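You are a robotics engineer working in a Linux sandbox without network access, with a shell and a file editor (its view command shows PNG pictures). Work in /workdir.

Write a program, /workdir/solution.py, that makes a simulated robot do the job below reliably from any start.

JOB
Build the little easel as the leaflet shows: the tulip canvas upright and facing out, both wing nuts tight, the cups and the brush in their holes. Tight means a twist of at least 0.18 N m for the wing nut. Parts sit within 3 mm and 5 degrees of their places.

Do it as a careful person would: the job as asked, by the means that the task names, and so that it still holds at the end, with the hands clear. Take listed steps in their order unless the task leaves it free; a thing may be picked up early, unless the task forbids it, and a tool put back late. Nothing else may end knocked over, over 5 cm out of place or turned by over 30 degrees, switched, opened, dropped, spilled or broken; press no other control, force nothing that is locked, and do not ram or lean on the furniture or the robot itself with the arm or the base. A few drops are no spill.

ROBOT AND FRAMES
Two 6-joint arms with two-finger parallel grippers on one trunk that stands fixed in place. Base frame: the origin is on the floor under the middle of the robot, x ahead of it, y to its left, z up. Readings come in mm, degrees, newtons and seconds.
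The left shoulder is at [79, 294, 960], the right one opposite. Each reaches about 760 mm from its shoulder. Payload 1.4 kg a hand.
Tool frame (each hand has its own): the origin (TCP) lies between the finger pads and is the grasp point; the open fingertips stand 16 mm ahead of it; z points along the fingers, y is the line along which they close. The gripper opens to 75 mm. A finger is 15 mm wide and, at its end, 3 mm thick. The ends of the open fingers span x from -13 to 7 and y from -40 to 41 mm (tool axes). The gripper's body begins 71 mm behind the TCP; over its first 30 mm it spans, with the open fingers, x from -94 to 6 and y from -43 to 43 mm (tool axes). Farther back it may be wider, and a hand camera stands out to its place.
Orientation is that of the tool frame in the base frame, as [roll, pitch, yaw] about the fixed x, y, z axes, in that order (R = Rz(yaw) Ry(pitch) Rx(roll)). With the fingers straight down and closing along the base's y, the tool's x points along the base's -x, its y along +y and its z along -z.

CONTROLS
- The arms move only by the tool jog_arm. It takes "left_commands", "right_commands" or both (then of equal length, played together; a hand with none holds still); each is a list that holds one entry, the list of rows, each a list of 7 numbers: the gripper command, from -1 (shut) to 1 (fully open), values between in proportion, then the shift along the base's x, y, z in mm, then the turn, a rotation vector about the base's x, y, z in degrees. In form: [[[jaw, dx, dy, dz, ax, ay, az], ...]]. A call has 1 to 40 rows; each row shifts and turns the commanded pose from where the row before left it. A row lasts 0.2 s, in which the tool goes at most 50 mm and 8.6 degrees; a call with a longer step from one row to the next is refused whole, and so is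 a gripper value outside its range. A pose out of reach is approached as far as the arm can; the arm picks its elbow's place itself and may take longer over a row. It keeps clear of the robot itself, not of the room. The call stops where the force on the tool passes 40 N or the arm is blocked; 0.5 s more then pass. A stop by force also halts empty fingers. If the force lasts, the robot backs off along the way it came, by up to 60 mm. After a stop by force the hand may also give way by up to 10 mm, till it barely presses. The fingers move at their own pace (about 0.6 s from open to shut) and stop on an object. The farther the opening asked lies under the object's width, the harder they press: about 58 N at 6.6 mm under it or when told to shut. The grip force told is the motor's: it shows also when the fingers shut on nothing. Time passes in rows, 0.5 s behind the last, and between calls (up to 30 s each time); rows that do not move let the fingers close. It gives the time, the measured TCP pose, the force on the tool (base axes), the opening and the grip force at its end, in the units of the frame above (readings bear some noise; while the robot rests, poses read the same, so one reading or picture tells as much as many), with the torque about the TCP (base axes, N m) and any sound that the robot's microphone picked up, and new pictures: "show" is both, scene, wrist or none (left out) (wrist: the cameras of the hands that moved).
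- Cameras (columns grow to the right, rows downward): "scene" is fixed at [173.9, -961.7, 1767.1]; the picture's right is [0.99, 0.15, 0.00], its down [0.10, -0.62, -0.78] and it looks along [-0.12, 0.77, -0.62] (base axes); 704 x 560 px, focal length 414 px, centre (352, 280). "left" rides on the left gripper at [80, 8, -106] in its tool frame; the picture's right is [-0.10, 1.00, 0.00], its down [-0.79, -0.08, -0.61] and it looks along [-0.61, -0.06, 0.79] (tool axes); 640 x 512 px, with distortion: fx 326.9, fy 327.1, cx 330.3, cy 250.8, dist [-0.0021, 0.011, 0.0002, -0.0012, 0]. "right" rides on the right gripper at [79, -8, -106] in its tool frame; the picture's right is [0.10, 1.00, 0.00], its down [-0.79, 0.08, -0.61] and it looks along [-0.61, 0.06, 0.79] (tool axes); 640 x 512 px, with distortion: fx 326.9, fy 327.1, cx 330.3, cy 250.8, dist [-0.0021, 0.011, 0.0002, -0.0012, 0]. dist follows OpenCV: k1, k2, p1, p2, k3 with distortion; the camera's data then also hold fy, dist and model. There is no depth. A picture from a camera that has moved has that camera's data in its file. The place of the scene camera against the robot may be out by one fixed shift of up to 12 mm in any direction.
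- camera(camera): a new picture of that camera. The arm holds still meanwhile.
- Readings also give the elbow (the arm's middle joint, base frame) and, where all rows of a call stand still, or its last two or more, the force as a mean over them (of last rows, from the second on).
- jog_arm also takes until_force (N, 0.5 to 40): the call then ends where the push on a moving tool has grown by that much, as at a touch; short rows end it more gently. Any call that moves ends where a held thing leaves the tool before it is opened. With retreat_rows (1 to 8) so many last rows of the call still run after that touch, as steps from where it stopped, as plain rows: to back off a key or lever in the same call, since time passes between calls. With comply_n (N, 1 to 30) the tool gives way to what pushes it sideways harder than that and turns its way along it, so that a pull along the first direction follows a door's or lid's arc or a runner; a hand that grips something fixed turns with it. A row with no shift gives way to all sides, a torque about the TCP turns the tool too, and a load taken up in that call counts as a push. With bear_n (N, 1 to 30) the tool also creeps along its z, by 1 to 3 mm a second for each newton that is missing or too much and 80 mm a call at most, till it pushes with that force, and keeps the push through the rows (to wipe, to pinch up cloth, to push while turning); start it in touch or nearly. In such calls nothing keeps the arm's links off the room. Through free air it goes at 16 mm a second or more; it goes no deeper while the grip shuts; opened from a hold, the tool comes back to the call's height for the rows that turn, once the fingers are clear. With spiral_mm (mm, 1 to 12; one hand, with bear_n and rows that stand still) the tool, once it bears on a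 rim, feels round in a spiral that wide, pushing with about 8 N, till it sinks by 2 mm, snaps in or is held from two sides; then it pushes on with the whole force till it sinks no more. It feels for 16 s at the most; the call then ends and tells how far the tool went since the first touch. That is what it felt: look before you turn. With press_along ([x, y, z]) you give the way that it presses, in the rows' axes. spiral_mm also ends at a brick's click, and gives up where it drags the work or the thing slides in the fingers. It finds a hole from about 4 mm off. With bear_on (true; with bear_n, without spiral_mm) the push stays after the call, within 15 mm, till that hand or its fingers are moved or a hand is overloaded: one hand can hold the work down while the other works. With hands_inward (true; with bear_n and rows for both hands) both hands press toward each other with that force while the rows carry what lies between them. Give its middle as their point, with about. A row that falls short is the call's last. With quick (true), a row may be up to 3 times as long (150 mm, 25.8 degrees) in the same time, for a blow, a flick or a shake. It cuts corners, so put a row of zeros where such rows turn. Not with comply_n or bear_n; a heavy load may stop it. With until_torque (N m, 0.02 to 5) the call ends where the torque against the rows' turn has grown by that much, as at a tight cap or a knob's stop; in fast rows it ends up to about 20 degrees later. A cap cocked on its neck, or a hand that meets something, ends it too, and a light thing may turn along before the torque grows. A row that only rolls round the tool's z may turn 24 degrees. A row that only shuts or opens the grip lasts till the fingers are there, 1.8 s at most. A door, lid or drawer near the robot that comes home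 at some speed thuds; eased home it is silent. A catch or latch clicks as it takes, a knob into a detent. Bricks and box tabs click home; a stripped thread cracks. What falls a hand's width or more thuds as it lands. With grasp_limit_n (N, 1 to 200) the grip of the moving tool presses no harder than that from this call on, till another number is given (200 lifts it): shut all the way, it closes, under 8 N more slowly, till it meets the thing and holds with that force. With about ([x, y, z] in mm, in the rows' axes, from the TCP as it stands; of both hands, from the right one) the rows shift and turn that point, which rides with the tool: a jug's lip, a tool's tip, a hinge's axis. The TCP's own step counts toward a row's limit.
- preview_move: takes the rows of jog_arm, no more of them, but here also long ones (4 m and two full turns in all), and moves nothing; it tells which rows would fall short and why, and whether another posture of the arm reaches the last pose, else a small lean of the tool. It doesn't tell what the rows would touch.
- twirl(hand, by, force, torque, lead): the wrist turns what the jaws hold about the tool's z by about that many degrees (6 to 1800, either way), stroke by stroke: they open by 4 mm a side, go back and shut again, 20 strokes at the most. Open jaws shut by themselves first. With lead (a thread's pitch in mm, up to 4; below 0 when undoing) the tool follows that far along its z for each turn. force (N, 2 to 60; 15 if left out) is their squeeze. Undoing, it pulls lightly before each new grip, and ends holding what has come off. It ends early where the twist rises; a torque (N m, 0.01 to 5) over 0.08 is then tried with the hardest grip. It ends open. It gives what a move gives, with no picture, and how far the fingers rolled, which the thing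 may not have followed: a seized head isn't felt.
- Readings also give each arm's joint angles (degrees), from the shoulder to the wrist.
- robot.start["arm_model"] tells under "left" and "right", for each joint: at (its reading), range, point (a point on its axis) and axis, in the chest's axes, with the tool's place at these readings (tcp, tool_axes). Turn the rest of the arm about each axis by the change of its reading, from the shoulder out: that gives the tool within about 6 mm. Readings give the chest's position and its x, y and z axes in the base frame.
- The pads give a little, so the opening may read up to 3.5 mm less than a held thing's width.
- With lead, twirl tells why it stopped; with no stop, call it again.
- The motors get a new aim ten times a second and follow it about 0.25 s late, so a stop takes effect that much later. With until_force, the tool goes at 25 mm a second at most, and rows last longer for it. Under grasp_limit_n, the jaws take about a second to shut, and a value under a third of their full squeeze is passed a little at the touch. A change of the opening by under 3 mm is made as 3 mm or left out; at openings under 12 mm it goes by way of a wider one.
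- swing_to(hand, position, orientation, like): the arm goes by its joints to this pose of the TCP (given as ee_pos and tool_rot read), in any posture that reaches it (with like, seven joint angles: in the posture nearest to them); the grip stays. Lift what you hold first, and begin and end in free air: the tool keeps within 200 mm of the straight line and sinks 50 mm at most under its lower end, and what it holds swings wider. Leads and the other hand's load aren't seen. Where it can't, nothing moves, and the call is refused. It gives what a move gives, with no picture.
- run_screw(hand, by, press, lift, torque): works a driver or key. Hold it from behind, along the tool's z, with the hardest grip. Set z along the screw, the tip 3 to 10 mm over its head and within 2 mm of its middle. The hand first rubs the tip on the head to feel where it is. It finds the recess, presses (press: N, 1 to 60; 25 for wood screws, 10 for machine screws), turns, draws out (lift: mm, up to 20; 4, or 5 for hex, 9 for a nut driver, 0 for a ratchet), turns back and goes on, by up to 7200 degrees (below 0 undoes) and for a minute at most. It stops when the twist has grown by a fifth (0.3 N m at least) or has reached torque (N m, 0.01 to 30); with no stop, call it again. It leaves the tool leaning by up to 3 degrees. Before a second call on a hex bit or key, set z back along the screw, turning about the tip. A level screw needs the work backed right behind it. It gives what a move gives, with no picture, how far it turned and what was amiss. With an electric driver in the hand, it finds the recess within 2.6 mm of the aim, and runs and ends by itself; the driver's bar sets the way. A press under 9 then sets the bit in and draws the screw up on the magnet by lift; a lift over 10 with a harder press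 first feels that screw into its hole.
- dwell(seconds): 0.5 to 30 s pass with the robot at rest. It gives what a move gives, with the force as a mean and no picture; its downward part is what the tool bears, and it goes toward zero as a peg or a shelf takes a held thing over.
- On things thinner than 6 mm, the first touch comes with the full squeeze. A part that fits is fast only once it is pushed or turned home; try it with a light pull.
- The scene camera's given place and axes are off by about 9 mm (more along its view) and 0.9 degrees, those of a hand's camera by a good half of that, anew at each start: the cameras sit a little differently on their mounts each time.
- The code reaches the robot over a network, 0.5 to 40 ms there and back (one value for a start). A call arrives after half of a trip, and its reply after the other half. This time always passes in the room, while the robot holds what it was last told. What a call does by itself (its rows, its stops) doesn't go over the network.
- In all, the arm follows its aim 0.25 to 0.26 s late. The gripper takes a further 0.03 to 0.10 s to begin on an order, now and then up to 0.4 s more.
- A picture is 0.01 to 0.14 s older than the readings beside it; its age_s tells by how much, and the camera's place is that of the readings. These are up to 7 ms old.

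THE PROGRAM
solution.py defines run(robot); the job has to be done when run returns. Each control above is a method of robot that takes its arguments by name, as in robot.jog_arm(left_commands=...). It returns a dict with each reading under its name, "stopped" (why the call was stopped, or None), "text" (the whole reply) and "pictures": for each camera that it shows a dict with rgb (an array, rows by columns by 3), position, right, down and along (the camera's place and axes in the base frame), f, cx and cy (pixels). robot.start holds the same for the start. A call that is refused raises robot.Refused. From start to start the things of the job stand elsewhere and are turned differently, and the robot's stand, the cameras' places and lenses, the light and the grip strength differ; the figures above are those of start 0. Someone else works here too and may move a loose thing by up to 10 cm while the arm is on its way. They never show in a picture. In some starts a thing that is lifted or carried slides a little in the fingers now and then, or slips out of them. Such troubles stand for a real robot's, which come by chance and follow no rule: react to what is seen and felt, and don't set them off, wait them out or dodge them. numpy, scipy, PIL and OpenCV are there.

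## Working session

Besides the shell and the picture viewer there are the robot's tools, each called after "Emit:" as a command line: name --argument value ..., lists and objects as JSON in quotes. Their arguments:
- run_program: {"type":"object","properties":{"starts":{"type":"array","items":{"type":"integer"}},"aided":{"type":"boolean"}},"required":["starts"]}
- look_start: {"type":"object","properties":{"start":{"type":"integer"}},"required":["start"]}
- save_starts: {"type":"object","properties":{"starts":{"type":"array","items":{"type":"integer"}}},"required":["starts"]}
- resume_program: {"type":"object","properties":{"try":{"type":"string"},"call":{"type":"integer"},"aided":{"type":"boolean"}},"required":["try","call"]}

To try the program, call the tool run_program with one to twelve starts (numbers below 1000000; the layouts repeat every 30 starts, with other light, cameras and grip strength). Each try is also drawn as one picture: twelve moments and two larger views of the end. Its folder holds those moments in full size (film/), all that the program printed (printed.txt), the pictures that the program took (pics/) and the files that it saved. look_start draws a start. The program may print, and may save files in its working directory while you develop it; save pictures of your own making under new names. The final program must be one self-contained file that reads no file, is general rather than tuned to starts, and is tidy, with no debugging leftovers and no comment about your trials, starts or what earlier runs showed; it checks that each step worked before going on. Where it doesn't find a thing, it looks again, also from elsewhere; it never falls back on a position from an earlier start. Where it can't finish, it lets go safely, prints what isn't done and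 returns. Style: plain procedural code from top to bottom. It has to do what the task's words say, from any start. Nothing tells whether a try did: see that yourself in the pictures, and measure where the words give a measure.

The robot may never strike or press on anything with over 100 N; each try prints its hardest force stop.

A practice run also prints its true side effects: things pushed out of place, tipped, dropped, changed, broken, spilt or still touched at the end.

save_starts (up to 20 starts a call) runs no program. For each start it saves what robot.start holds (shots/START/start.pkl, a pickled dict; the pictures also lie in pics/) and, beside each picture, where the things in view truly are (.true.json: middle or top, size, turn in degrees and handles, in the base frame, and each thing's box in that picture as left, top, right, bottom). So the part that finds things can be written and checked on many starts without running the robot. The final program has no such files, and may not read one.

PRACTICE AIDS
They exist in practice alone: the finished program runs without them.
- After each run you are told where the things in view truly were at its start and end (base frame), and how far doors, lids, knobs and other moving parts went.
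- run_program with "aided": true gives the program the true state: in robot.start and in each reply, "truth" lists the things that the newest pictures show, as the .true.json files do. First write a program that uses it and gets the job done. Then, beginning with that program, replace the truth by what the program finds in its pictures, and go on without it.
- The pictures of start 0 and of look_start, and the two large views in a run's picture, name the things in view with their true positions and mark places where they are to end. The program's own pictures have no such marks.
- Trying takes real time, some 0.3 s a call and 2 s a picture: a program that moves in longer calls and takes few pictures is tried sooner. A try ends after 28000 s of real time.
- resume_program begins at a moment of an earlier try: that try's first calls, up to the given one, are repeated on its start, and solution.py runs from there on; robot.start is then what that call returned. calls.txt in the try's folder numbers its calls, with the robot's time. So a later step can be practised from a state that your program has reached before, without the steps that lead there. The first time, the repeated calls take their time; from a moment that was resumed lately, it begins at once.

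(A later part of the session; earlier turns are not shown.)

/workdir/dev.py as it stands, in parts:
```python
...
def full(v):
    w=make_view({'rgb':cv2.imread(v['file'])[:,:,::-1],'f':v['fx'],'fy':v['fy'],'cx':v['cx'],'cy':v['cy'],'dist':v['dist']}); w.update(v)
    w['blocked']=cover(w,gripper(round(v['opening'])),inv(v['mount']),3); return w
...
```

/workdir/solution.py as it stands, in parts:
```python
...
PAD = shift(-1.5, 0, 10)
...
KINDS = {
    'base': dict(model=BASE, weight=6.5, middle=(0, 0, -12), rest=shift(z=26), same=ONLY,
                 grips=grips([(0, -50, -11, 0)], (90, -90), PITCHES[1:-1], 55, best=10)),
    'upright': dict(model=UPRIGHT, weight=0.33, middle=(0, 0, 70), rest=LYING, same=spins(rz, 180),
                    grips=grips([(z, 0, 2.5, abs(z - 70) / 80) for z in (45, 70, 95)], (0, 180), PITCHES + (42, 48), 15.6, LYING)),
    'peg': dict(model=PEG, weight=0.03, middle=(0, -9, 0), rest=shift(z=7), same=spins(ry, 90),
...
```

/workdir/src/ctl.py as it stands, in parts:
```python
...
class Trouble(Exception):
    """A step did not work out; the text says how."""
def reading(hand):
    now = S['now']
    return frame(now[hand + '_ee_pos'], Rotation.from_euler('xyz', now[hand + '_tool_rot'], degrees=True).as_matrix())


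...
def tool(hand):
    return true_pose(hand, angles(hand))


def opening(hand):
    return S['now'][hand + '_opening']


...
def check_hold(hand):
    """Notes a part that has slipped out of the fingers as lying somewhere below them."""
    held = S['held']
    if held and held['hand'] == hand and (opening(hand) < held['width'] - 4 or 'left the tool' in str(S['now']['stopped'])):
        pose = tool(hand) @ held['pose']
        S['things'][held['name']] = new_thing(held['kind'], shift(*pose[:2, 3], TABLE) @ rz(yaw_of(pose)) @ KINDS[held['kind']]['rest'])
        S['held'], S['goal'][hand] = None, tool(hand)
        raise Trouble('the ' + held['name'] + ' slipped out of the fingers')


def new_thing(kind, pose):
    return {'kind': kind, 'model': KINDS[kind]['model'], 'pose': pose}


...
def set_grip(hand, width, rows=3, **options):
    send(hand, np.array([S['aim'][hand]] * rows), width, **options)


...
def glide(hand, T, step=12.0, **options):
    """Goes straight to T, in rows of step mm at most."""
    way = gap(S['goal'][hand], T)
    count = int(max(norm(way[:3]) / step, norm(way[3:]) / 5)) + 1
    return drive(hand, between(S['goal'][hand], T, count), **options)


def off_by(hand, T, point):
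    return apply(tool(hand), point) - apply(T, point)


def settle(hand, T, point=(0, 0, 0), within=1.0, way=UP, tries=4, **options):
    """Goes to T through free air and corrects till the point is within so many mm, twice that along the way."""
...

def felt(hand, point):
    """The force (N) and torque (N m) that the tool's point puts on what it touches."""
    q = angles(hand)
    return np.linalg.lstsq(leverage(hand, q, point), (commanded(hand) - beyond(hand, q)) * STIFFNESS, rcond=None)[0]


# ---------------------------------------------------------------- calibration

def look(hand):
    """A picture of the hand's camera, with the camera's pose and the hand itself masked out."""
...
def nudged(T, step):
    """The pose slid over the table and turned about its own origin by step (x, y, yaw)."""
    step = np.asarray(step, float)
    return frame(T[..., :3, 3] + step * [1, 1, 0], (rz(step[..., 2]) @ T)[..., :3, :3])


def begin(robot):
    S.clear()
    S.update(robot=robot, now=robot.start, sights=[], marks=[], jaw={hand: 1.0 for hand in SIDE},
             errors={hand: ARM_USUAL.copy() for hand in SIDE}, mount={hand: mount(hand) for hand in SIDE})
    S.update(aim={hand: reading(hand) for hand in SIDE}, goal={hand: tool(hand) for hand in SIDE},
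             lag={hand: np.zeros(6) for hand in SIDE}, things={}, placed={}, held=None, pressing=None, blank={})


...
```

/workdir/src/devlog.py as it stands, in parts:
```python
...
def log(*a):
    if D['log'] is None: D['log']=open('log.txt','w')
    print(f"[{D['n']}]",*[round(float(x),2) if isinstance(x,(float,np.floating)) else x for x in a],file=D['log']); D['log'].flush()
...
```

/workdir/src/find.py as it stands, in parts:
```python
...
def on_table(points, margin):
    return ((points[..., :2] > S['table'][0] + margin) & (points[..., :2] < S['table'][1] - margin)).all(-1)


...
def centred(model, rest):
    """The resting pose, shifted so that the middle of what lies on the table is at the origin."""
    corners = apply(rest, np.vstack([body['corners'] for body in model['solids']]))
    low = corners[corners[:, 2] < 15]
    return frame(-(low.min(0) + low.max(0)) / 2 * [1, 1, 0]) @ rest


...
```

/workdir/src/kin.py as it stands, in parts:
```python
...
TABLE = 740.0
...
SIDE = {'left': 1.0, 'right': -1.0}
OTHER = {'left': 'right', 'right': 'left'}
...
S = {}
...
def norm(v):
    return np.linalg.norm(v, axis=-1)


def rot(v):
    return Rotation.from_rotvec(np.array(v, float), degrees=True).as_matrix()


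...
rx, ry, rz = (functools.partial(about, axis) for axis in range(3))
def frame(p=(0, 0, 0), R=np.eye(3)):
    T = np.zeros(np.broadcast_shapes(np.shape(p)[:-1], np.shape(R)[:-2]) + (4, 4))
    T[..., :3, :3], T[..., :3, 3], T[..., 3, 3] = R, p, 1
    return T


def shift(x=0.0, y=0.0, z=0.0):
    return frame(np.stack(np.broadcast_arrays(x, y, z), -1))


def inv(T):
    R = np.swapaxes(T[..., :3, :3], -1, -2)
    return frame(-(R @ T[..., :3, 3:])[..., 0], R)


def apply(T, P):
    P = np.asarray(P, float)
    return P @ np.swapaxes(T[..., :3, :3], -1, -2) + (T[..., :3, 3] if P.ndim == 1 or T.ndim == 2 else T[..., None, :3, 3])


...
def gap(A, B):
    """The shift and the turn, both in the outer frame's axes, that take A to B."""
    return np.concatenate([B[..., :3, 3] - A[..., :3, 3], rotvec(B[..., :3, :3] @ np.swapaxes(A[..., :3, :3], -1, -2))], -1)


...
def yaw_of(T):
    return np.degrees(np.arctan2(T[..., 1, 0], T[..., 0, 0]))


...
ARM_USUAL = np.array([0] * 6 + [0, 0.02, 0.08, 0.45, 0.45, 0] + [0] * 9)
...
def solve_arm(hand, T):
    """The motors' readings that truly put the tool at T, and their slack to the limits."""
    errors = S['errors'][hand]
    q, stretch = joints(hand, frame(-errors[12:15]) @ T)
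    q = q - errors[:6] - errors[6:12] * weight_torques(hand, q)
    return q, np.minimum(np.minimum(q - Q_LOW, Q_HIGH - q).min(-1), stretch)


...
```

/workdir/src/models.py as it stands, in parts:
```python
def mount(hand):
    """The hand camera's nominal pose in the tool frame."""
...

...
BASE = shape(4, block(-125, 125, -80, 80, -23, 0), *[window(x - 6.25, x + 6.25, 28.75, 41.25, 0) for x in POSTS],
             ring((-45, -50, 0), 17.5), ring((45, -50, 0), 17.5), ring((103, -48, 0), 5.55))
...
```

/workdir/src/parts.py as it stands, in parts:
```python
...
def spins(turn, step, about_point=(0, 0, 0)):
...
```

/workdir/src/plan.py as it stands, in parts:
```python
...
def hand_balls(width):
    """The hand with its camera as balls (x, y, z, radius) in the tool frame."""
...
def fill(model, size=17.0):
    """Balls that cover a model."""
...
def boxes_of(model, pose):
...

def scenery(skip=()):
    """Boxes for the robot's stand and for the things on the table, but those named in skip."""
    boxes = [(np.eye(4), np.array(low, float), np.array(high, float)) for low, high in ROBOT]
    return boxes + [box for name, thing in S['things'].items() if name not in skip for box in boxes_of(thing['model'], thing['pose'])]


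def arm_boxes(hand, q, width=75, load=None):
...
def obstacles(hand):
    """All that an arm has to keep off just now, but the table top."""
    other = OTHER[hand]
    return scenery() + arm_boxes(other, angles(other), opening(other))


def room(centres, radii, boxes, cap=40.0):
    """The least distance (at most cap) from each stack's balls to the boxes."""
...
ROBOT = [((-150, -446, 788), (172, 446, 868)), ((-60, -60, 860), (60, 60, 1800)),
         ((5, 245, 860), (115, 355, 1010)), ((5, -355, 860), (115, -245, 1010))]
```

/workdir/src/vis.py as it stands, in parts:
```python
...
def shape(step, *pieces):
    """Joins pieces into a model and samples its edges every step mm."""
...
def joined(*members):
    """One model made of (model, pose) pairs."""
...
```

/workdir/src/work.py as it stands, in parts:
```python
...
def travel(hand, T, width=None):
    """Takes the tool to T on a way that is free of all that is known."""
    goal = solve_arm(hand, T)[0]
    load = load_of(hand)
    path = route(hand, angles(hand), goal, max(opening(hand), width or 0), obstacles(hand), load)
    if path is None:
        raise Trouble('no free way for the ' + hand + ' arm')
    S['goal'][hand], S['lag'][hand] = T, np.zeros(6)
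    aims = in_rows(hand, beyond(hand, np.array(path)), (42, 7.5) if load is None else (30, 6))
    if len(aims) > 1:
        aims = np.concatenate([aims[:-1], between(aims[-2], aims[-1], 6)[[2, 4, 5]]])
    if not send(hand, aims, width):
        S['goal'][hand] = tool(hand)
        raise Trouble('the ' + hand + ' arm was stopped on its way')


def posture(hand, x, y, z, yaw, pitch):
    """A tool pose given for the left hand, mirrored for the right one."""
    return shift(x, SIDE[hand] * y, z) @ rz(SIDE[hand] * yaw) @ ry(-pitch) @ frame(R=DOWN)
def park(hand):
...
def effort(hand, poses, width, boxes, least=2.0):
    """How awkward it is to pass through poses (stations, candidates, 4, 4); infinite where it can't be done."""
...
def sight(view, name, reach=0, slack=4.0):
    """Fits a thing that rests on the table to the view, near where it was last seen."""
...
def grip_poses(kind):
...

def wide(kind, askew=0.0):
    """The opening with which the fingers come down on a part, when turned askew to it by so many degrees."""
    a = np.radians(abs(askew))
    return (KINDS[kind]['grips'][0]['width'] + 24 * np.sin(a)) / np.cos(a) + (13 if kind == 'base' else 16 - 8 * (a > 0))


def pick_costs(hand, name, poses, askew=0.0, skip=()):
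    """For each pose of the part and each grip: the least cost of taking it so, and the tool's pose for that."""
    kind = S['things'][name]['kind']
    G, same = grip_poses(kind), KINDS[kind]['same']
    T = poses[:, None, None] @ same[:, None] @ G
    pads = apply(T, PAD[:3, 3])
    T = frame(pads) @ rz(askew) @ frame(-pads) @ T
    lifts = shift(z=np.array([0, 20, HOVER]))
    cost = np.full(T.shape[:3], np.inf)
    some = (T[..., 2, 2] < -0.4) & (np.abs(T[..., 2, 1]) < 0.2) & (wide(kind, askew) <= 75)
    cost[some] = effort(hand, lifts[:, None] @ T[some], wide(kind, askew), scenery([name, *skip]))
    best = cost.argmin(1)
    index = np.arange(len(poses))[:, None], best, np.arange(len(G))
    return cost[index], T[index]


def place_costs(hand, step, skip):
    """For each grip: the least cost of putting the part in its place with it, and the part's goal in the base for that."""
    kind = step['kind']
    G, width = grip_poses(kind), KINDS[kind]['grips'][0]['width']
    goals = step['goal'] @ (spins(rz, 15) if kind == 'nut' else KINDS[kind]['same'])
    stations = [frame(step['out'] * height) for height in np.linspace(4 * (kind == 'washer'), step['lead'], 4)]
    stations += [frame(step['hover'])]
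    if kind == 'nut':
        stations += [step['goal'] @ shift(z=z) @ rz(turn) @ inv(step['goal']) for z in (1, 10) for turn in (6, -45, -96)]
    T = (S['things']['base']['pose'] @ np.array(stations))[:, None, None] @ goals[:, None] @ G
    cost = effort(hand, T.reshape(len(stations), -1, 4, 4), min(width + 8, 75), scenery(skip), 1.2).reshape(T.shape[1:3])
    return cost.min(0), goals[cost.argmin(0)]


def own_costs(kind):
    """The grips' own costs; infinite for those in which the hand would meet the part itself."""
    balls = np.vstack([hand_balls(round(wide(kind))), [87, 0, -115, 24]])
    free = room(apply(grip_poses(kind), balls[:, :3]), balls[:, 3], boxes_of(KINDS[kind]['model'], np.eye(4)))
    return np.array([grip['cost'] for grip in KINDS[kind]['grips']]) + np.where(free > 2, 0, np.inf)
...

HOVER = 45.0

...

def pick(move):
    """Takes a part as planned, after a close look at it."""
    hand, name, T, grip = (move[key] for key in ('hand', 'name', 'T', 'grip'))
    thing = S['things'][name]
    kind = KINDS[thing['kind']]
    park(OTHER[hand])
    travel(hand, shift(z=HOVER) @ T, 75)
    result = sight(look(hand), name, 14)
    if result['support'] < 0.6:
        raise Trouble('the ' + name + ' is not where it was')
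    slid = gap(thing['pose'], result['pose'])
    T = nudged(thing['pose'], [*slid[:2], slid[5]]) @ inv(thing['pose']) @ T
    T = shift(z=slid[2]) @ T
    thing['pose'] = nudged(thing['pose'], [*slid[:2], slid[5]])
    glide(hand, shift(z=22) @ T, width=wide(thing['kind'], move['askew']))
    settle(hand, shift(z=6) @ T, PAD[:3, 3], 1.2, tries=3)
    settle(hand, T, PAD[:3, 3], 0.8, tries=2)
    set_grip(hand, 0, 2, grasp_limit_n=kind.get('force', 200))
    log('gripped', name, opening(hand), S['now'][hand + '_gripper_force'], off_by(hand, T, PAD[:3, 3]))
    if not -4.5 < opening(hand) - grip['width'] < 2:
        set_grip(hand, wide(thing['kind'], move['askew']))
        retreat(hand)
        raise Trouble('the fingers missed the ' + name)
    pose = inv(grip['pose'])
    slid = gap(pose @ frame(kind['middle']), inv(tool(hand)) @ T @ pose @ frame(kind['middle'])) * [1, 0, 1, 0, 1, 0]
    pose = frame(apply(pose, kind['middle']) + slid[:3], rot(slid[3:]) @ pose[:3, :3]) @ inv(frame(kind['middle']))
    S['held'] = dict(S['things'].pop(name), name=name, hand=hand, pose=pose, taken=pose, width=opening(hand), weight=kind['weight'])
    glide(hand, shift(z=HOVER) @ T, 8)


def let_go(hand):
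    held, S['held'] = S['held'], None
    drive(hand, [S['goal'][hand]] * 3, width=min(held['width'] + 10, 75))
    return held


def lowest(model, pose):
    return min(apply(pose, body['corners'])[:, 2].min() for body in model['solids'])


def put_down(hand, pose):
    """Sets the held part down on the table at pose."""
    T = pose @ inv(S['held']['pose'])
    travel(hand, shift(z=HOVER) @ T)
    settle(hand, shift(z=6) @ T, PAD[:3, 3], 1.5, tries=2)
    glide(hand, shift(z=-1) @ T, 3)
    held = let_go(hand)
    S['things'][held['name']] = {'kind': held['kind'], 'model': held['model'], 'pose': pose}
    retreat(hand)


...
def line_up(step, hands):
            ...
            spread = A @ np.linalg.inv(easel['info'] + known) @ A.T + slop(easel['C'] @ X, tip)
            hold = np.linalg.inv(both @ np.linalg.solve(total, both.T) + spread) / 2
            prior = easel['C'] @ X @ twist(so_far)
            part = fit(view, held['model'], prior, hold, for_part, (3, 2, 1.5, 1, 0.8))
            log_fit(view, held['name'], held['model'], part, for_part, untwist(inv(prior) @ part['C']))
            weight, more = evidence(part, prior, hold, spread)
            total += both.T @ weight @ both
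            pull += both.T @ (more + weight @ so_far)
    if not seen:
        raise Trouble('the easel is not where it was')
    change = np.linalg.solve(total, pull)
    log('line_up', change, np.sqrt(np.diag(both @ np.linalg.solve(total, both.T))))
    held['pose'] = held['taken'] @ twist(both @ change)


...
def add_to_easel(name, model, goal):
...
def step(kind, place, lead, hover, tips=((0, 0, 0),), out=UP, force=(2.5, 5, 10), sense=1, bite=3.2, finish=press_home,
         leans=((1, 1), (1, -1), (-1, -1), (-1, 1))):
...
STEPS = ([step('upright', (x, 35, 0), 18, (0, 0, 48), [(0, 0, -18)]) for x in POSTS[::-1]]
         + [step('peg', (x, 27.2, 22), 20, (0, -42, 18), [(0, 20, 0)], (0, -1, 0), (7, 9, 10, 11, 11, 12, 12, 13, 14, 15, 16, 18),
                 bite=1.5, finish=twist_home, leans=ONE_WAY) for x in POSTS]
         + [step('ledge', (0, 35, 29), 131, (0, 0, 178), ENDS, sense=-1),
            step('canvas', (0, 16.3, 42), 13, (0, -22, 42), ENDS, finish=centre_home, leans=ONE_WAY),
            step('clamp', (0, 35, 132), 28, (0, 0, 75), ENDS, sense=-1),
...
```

```bash
cd /workdir
cat > tmp/s2.py <<'EOF'
exec(open('/workdir/fake.py').read())
S.update(errors={h:ARM_USUAL.copy() for h in SIDE},mount={h:mount(h) for h in SIDE},held=None)
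own={k:own_costs(k) for k in KINDS if k!='base' and 'grips' in KINDS[k]}
def fixed(X0,Y0):
    return {'rack':new_thing('rack',shift(X0,Y0-180,740)),'stand':new_thing('stand',shift(X0+10,Y0+260,740)@rz(-90)),'canvas':new_thing('canvas',shift(X0+10,Y0+260,745)@rz(-90)),
     'brush':new_thing('brush',shift(X0,Y0-180,744)),'washer 1':new_thing('washer',shift(X0,Y0-235,756)),'washer 2':new_thing('washer',shift(X0,Y0-280,756)),
     'leaflet':new_thing('leaflet',shift(X0+100,Y0+30,740)@rz(-90))}
def site(X0,Y0,cx,cy,yaw):
    S['things']=fixed(X0,Y0); S['placed']={}; out=[]; W=shift(cx,cy,766)@rz(yaw); b=fill(BASE,12)
    if room(apply(W,b[:,:3])[None],b[:,3]*.5,scenery())[0]<6: return None
    S['things']['base']=new_thing('base',W)
    for i,st in enumerate(STEPS):
        k=st['kind']; names=[n for n,t in S['things'].items() if t['kind']==k]
        if names:
            c={(n,h):(pick_costs(h,n,S['things'][n]['pose'][None])[0][0]+place_costs(h,st,[n])[0]+own[k]).min() for h in SIDE for n in names}
            n=min(c,key=c.get); S['things'].pop(n[0]); out.append('%4.1f%s'%(c[n],n[1][0]))
        else: out.append('%4.1f'%min((place_costs(h,st,[])[0]+own[k]).min() for h in SIDE))
        add_to_easel(k+' %d'%i,KINDS[k]['model'],st['goal'])
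    return ' '.join(out)
if __name__=='__main__':
  X0,Y0=eval(sys.argv[1])
  for cx,cy,yaw in itertools.product(*eval(sys.argv[2])):
    r=site(X0,Y0,cx,cy,yaw)
    if r: print(cx,cy,yaw,r,flush=True)
EOF
(python tmp/s2.py 465,150 "(330,360,390),(60,110,160),(-120,-105,-90,-75)" > tmp/o1.txt & python tmp/s2.py 515,100 "(360,390,420),(0,50,100),(-105,-90,-75)" > tmp/o2.txt; wait; cat tmp/o1.txt; echo; cat tmp/o2.txt)
```

```text
330 60 -120  0.8  1.6  2.3  inf  3.1  1.7l  0.9  0.9  2.8r  3.0r  2.0  1.9  1.4  1.3  0.9r
330 60 -105  0.6  0.9  inf  inf  2.8  1.9l  0.9  1.0  2.8r  3.0r  1.9  1.8  1.1  1.2  0.9r
330 60 -90  0.6  0.8  inf  inf  2.6  1.9l  0.9  1.0  3.0r  3.0r  1.7  1.6  1.0  1.1  0.8r
330 110 -120  0.7  1.9  2.5  inf  3.0  1.5l  1.0  1.1  3.0r  3.0r  1.9  1.9  1.4  1.8  0.9r
330 110 -105  0.6  1.3  inf  inf  3.0  1.9l  1.1  1.1  3.2r  3.0r  2.0  1.8  1.1  1.5  0.9r
330 110 -90  0.5  0.8  inf  inf  2.6  1.9l  0.9  1.0  3.1l  3.0r  1.8  1.7  1.0  1.2  0.8r
330 110 -75  0.7  0.7  inf  inf  2.8  1.9l  0.8  0.8  3.0l  3.3r  1.6  1.7  1.0  1.1  0.7r
330 160 -120  0.6  2.4  2.7  inf  3.0  1.4l  1.3  1.3  3.3l  3.0r  2.0  2.0  1.3  1.9  0.8r
330 160 -105  0.6  1.6  inf  inf  3.0  1.8l  1.2  1.2  3.5l  3.0r  1.9  1.8  1.3  1.6  0.8r
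330 160 -90  0.5  0.8  inf  inf  2.8  1.9l  0.9  0.9  3.2l  3.2r  1.9  1.7  1.1  1.5  0.7r
330 160 -75  0.7  0.8  inf  inf  2.6  1.9l  0.8  0.9  3.0l  3.6l  1.7  1.6  1.0  1.3  0.7r
360 60 -120  0.7  2.0  2.1  inf  3.1  1.8l  0.9  1.0  2.9r  3.0r  2.0  1.9  1.1  1.3  0.9r
360 60 -105  0.6  0.9  2.1  inf  3.0  2.0l  1.0  1.1  3.0r  3.0r  1.9  1.8  1.1  1.2  0.9r
360 110 -120  0.6  2.4  2.2  inf  3.0  1.5l  1.2  1.2  3.5l  3.0r  2.0  2.0  1.2  1.5  0.8r
360 110 -105  0.6  1.3  2.3  inf  3.0  2.0l  1.3  1.3  3.4l  3.0r  2.0  1.8  1.2  1.4  0.8r
360 160 -120  0.6  3.9  2.3  inf  3.0  1.4l  1.5  1.5  3.2l  3.0r  2.0  2.0  1.3  1.6  0.8r
360 160 -105  0.5  2.1  2.6  inf  3.0  1.6l  1.4  1.5  3.5l  3.1r  1.9  1.9  1.4  1.5  0.8r
360 160 -90  0.5  1.2  inf  inf  2.9  1.9l  1.0  1.0  3.2l  3.4r  1.9  1.7  1.1  1.3  0.6r
360 160 -75  0.7  0.8  inf  1.9  2.5  1.9l  0.8  0.9  3.0l  3.6l  1.7  1.6  1.0  1.1  0.6r
390 110 -120  0.6  inf  2.1  2.1  3.0  1.5l  1.3  1.3  3.5l  3.0r  2.0  2.0  1.1  1.1  0.8r
390 160 -120  0.6  inf  2.1  2.2  3.0  1.4l  1.7  1.6  3.3l  3.1r  2.0  1.9  1.1  1.2  0.8r
390 160 -105  0.5  2.4  2.3  2.0  3.0  1.6l  1.9  1.9  3.6l  3.2r  1.9  1.9  1.2  1.3  0.7r
390 160 -90  0.8  1.3  2.3  1.9  3.1  1.9l  1.2  1.1  3.2l  3.7l  1.9  1.8  1.1  1.1  0.6r
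390 160 -75  0.8  0.8  2.2  1.9  2.5  1.9l  0.9  1.0  3.1l  3.6l  1.8  1.7  1.0  0.9  0.6r

360 0 -105  0.6  0.8  2.0  inf  2.9  1.9l  0.9  1.0  2.8r  3.0r  1.9  1.7  1.1  1.1  0.9r
360 0 -90  0.7  0.7  inf  inf  3.1  1.9l  1.0  1.1  2.9r  3.1r  1.7  1.7  1.1  1.1  0.8r
360 0 -75  0.6  0.6  inf  2.0  2.9  1.8l  0.9  1.0  3.0r  3.2r  1.7  1.9  1.1  1.1  0.8r
360 50 -105  0.6  1.0  2.0  inf  3.0  1.9l  1.0  1.1  2.9r  3.0r  1.9  1.8  1.1  1.2  0.9r
360 50 -90  0.6  0.8  inf  inf  2.6  1.9l  1.0  1.1  3.1r  3.1r  1.7  1.7  1.0  1.1  0.8r
360 50 -75  0.7  0.6  inf  2.0  2.8  1.8l  0.8  0.9  3.3r  3.2r  1.6  1.8  1.1  1.1  0.7r
360 100 -105  0.6  1.3  2.3  inf  3.0  1.9l  1.3  1.3  3.5r  3.0r  2.0  1.8  1.2  1.4  0.8r
360 100 -90  0.6  0.8  inf  inf  2.6  1.9l  1.0  1.1  3.9r  3.1r  1.8  1.7  1.0  1.3  0.7r
360 100 -75  0.7  0.7  inf  1.9  3.0  1.8l  0.8  0.9  4.3r  3.4r  1.6  1.7  1.0  1.1  0.7r
390 0 -105  0.5  0.8  2.0  1.9  3.0  2.0l  0.9  1.0  2.9r  3.0r  1.9  1.7  1.0  1.1  0.9r
390 0 -90  0.7  0.7  1.9  1.9  3.1  1.9l  1.1  1.3  3.0r  3.1r  1.8  1.8  1.1  1.1  0.8r
390 50 -105  0.5  1.0  2.0  1.9  3.0  2.0l  1.1  1.3  3.2r  3.0r  2.0  1.8  1.0  1.2  0.8r
390 50 -90  0.6  0.8  1.9  1.9  2.6  1.9l  1.1  1.2  3.5r  3.1r  1.8  1.7  1.1  1.1  0.7r
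390 100 -105  0.5  1.5  2.1  2.0  3.0  2.0l  1.4  1.5  6.8r  3.0r  2.0  1.9  1.1  1.3  0.7r
390 100 -90  0.6  0.8  2.1  1.9  2.7  1.9l  1.1  1.2  7.2r  3.2r  1.8  1.7  1.1  1.1  0.7r
390 100 -75  0.7  0.7  1.9  1.9  3.0  1.8l  0.9  1.0  5.7r  3.7r  1.7  1.7  1.1  0.9  0.7r
420 0 -105  0.6  0.8  2.0  1.9  3.0  2.2l  1.1  1.3  3.1r  3.0r  2.0  1.7  1.0  0.9  1.0r
420 50 -105  0.5  1.2  2.0  1.9  3.0  2.1l  1.3  1.4  3.9r  3.0r  2.0  1.8  1.0  0.9  0.7r
420 100 -105  0.5  2.0  2.1  2.0  3.0  2.1l  1.7  1.7  infl  2.9r  2.0  1.9  1.0  1.0  0.7r
420 100 -90  0.7  0.8  2.0  1.9  2.9  1.9l  1.2  1.2  infl  3.2r  1.9  1.8  1.0  0.9  0.7r
420 100 -75  0.7  0.7  2.0  1.9  3.0  1.9l  1.0  1.1  infl  4.1r  1.7  1.7  1.0  0.9  0.6r
```

```bash
cd /workdir && cp -r src src_bak1 && python - <<'EOF'
import re
s=open('src/plan.py').read()
s=s.replace('''def scenery(skip=()):
    """Boxes for the robot's stand and for the things on the table, but those named in skip."""
    boxes = [(np.eye(4), np.array(low, float), np.array(high, float)) for low, high in ROBOT]
    return boxes + [box for name, thing in S['things'].items() if name not in skip for box in boxes_of(thing['model'], thing['pose'])]
''','''def without(*names):
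    return {name: thing for name, thing in S['things'].items() if name not in names}


def scenery(things):
    """Boxes for the robot's stand and for these things."""
    boxes = [(np.eye(4), np.array(low, float), np.array(high, float)) for low, high in ROBOT]
    return boxes + [box for thing in things.values() for box in boxes_of(thing['model'], thing['pose'])]
''').replace("return scenery() + arm_boxes","return scenery(S['things']) + arm_boxes")
open('src/plan.py','w').write(s)

s=open('src/ctl.py').read()
s=s.replace('''        S['things'][held['name']] = new_thing(held['kind'], shift(*pose[:2, 3], TABLE) @ rz(yaw_of(pose)) @ KINDS[held['kind']]['rest'])
        S['held'], S['goal'][hand] = None, tool(hand)
''','''        under = shift(*pose[:2, 3], TABLE) @ rz(yaw_of(pose @ inv(KINDS[held['kind']]['rest']))) @ KINDS[held['kind']]['rest']
        S['things'][held['name']] = new_thing(held['kind'], held['from'] if norm((pose - held['from'])[:2, 3]) < 15 else under)
        S['held'], S['goal'][hand] = None, tool(hand)
        S['doubts'].add(held['name'])
''')
s=s.replace("held=None, pressing=None, blank={})","held=None, pressing=None, blank={},\n             doubts=set(), failed=[], table=np.array([[100, -820], [860, 840]]))")
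a=s.index("def felt("); b=s.index("# ---------------------------------------------------------------- calibration")
s=s[:a].rstrip()+"\n\n\n"+s[b:]
open('src/ctl.py','w').write(s)

s=open('src/work.py').read()
s=s.replace('''        raise Trouble('the ' + hand + ' arm was stopped on its way')
''','''        raise Trouble('the ' + hand + ' arm was stopped on its way')
    if norm(gap(tool(hand), T)[:3]) > 6 and load is None:
        log('resync', hand, gap(T, tool(hand)))
        S['aim'][hand], S['goal'][hand] = reading(hand), tool(hand)
''')
a=s.index("def wide("); b=s.index("HOVER = 45.0")
s=s[:a]+'''def wide(kind, askew=0.0):
    """The opening with which the fingers come down on a part, when turned askew to it by so many degrees."""
    a = np.radians(abs(askew))
    return (KINDS[kind]['grips'][0]['width'] + 24 * np.sin(a)) / np.cos(a) + 16 - 8 * (a > 0)


def both_hands(function, *arguments):
    return [np.array(part) for part in zip(*[function(hand, *arguments) for hand in SIDE])]


def pick_costs(hand, kind, poses, boxes, askew=0.0):
    """For each pose of a part and each grip: the least cost of taking it so, and the tool's pose for that."""
    G, same = grip_poses(kind), KINDS[kind]['same']
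    T = poses[:, None, None] @ same[:, None] @ G
    pads = apply(T, PAD[:3, 3])
    T = frame(pads) @ rz(askew) @ frame(-pads) @ T
    lifts = shift(z=np.array([0, 20, HOVER]))
    cost = np.full(T.shape[:3], np.inf)
    some = (T[..., 2, 2] < -0.4) & (np.abs(T[..., 2, 1]) < 0.2) & (wide(kind, askew) <= 75)
    cost[some] = effort(hand, lifts[:, None] @ T[some], wide(kind, askew), boxes)
    for failed in S['failed']:
        cost += 3 * (failed['hand'] == hand) * np.exp(-norm(T - failed['T'])[..., :3].sum(-1) / 30 - 3 * norm(T - failed['T'])[..., :3, :3].sum(-1))
    best = cost.argmin(1)
    index = np.arange(len(poses))[:, None], best, np.arange(len(G))
    return cost[index], T[index]


def place_costs(hand, step, things):
    """For each grip: the least cost of putting the part in its place with it, and the part's goal in the base for that."""
    kind = step['kind']
    G, width = grip_poses(kind), KINDS[kind]['grips'][0]['width']
    goals = step['goal'] @ (spins(rz, 15) if kind == 'nut' else KINDS[kind]['same'])
    stations = [frame(step['out'] * height) for height in np.linspace(4 * (kind == 'washer'), step['lead'], 4)]
    stations += [frame(step['hover'])]
    if kind == 'nut':
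        stations += [step['goal'] @ shift(z=z) @ rz(turn) @ inv(step['goal']) for z in (1, 10) for turn in (6, -45, -96)]
    T = (things['base']['pose'] @ np.array(stations))[:, None, None] @ goals[:, None] @ G
    cost = effort(hand, T.reshape(len(stations), -1, 4, 4), min(width + 8, 75), scenery(things), 1.2).reshape(T.shape[1:3])
    return cost.min(0) + own_costs(kind), goals[cost.argmin(0)]


@functools.lru_cache(20)
def own_costs(kind):
    """The grips' own costs; infinite for those in which the hand would meet the part itself."""
    balls = np.vstack([hand_balls(round(wide(kind))), [87, 0, -115, 24]])
    free = room(apply(grip_poses(kind), balls[:, :3]), balls[:, 3], boxes_of(KINDS[kind]['model'], np.eye(4)))
    return np.array([grip['cost'] for grip in KINDS[kind]['grips']]) + np.where(free > 2, 0, np.inf)


@functools.lru_cache(20)
def built(count):
    """The easel after so many steps."""
    return joined((BASE, np.eye(4)), *[(KINDS[step['kind']]['model'], step['goal']) for step in STEPS[:count]])


def scene_at(site, step):
    """The easel at the site as it will be before the step, with all that will still be in its holder then."""
    count = [other is step for other in STEPS].index(True)
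    gone = [other['kind'] for other in STEPS[:count + 1]]
    things = {name: thing for name, thing in S['things'].items() if thing['kind'] in HOLDERS + STORED and thing['kind'] not in gone}
    return dict(things, base={'model': built(count), 'pose': site})


def last_step(kind):
    return [step for step in STEPS if step['kind'] == kind][-1]


def free_spots(kind, boxes, count=160):
    """Poses in which such a part could rest on the table with room about it."""
    model = KINDS[kind]['model']
    balls, chance = fill(model, 30), np.random.default_rng(len(S['placed']) + len(S['failed']))
    x, y, yaw = chance.uniform([240, -560, 0], [520, 560, 360], (4000, 3)).T
    poses = shift(x, y, TABLE) @ rz(yaw) @ centred(model, KINDS[kind]['rest'])
    centres = apply(poses, balls[:, :3])
    free = room(centres, balls[:, 3], boxes, 35) * on_table(centres, 35).all(1)
    order = np.argsort(-free, kind='stable')[:count]
    return poses[order[free[order] > 5]]


def next_move(name, step, things, keep_off=()):
    """The cheapest next move of the part among these things: into the easel, or to a spot from which it gets there.

    Without a step the part is only put by for later, clear of the boxes keep_off.
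    """
    kind, pose, boxes = S['things'][name]['kind'], S['things'][name]['pose'][None], scenery(things)

    def move(cost, T, askew=0.0, **target):
        side, grip = np.unravel_index(cost.argmin(), cost.shape)
        return dict(name=name, cost=cost.min(), hand=list(SIDE)[side], grip=KINDS[kind]['grips'][grip], T=T[side, 0, grip], askew=askew,
                    **{key: value[side, grip] for key, value in target.items()})

    take, T = both_hands(pick_costs, kind, pose, boxes)
    finish, goals = both_hands(place_costs, step or last_step(kind), things if step else scene_at(S['site'], last_step(kind)))
    moves = [move(take[:, 0] + finish + (0 if step else np.inf), T, goal=goals)]
    if moves[0]['cost'] < 5 or np.isinf(finish).all():
        return moves[0]
    later = boxes + boxes_of(built(len(STEPS)), S['site'])
    spots = free_spots(kind, later + list(keep_off) + [(inv(S['site']), *ELBOW_ROOM)])
    if len(spots) == 0:
        return moves[0]
    at_spot, tools = both_hands(pick_costs, kind, spots, later)
    for _ in range(3):
        onward = at_spot + own_costs(kind) + (at_spot + finish[:, None]).min((0, 2))[:, None] + (8 if kind in STORED else 3)
        finish = np.minimum(finish, onward.min(1))
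    spot = np.take_along_axis(tools, onward.argmin(1)[:, None, :, None, None], 1)[:, 0] @ inv(grip_poses(kind))
    moves.append(move(take[:, 0] + onward.min(1), T, spot=spot))
    for askew in (8, -8, 16, -16, 25, -25, 35, -35, 45, -45):
        if min(m['cost'] for m in moves) > 9 + abs(askew) / 8 and kind not in STORED:
            take, T = both_hands(pick_costs, kind, pose, boxes, askew)
            moves.append(move(take[:, 0] + onward.min(1) + 2 + abs(askew) / 8, T, askew, spot=spot))
    return min(moves, key=lambda m: m['cost'])


def plan_move(name, step, keep_off=(), waiting=()):
    """The part's next move or, if another part is in its way, that one's."""
    move, things = next_move(name, step, without(name), keep_off), S['things']
    if move['cost'] < 20 or len(waiting) > 1:
        return move
    near = [things[name]['pose'][:3, 3]] + [apply(S['site'], (0, -110, 0))] * bool(step)
    others = [other for other in without(name, *waiting) if things[other]['kind'] not in ('base', 'washer', 'brush') + HOLDERS]
    for other in sorted(others, key=lambda other: norm(apply(things[other]['pose'], things[other]['model']['points'])[:, None] - near).min())[:4]:
        easier = next_move(name, step, without(name, other), keep_off)
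        if easier['cost'] + 12 < move['cost']:
            hand = easier['hand']
            first = plan_move(other, None, list(keep_off) + arm_boxes(hand, solve_arm(hand, easier['T'])[0]), (*waiting, name))
            if first['cost'] + easier['cost'] < move['cost']:
                return dict(first, cost=first['cost'] + easier['cost'])
    return move


HOLDERS = ('rack', 'stand', 'leaflet')
STORED = ('canvas', 'washer', 'brush')
ELBOW_ROOM = np.array([-130, -230, 12]), np.array([130, 0, 200])
'''+s[b:]
a=s.index("def pick(move)"); b=s.index("def let_go")
s=s[:a]+'''def grasp(move):
    """Takes hold of a part as planned, after a close look at it."""
    hand, name, T, grip, askew = (move[key] for key in ('hand', 'name', 'T', 'grip', 'askew'))
    thing = S['things'][name]
    kind = KINDS[thing['kind']]
    park(OTHER[hand])
    travel(hand, shift(z=HOVER) @ T, 75)
    result = sight(look(hand), name, 14)
    if result['support'] < 0.6:
        S['doubts'].add(name)
        raise Trouble('the ' + name + ' is not where it was')
    slid = gap(thing['pose'], result['pose'])
    T = nudged(thing['pose'], [*slid[:2], slid[5]]) @ inv(thing['pose']) @ T
    T = shift(z=slid[2]) @ T
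    thing['pose'] = nudged(thing['pose'], [*slid[:2], slid[5]])
    S['failed'].append(move)
    glide(hand, shift(z=22) @ T, width=wide(thing['kind'], askew))
    settle(hand, shift(z=6) @ T, PAD[:3, 3], 1.2, tries=3)
    settle(hand, T, PAD[:3, 3], 0.8, tries=2)
    set_grip(hand, 0, 2, grasp_limit_n=kind.get('force', 200))
    log('gripped', name, opening(hand), S['now'][hand + '_gripper_force'], off_by(hand, T, PAD[:3, 3]))
    if not grip['width'] - 4.5 < opening(hand) < (wide(thing['kind'], askew) - 4 if askew else grip['width'] + 2):
        set_grip(hand, wide(thing['kind'], askew))
        S['doubts'].add(name)
        raise Trouble('the fingers missed the ' + name)
    S['failed'].pop()
    pose = inv(grip['pose'])
    slid = gap(pose @ frame(kind['middle']), inv(tool(hand)) @ T @ pose @ frame(kind['middle'])) * [1, 0, 1, 0, 1, 0]
    pose = frame(apply(pose, kind['middle']) + slid[:3], rot(slid[3:]) @ pose[:3, :3]) @ inv(frame(kind['middle']))
    S['held'] = dict(S['things'].pop(name), name=name, hand=hand, pose=pose, taken=pose, weight=kind['weight'],
                     width=min(opening(hand), grip['width']), **{'from': thing['pose']})


def pick(move):
    grasp(move)
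    glide(move['hand'], shift(z=HOVER) @ S['goal'][move['hand']], 8)


'''+s[b:]
s=s.replace("width=min(held['width'] + 10, 75))","width=min(opening(hand) + 10, 75))")
a=s.index("def lowest("); b=s.index("def put_down")
s=s[:a]+s[b:]
s=s.replace("""    S['things'][held['name']] = {'kind': held['kind'], 'model': held['model'], 'pose': pose}
""","""    S['things'][held['name']] = new_thing(held['kind'], pose)
""")
s=s.replace("""    if not seen:
        raise""","""    if not seen:
        S['doubts'].add('base')
        raise""")
open('src/work.py','w').write(s)
EOF
sed -i "s/held\['from'\]/held['source']/g" src/ctl.py; sed -i "s/\*\*{'from': thing\['pose'\]})/source=thing['pose'])/" src/work.py; grep -n "source" src/*.py
```

```text
src/ctl.py:49:        S['things'][held['name']] = new_thing(held['kind'], held['source'] if norm((pose - held['source'])[:2, 3]) < 15 else under)
src/work.py:296:                     width=min(opening(hand), grip['width']), source=thing['pose'])
```

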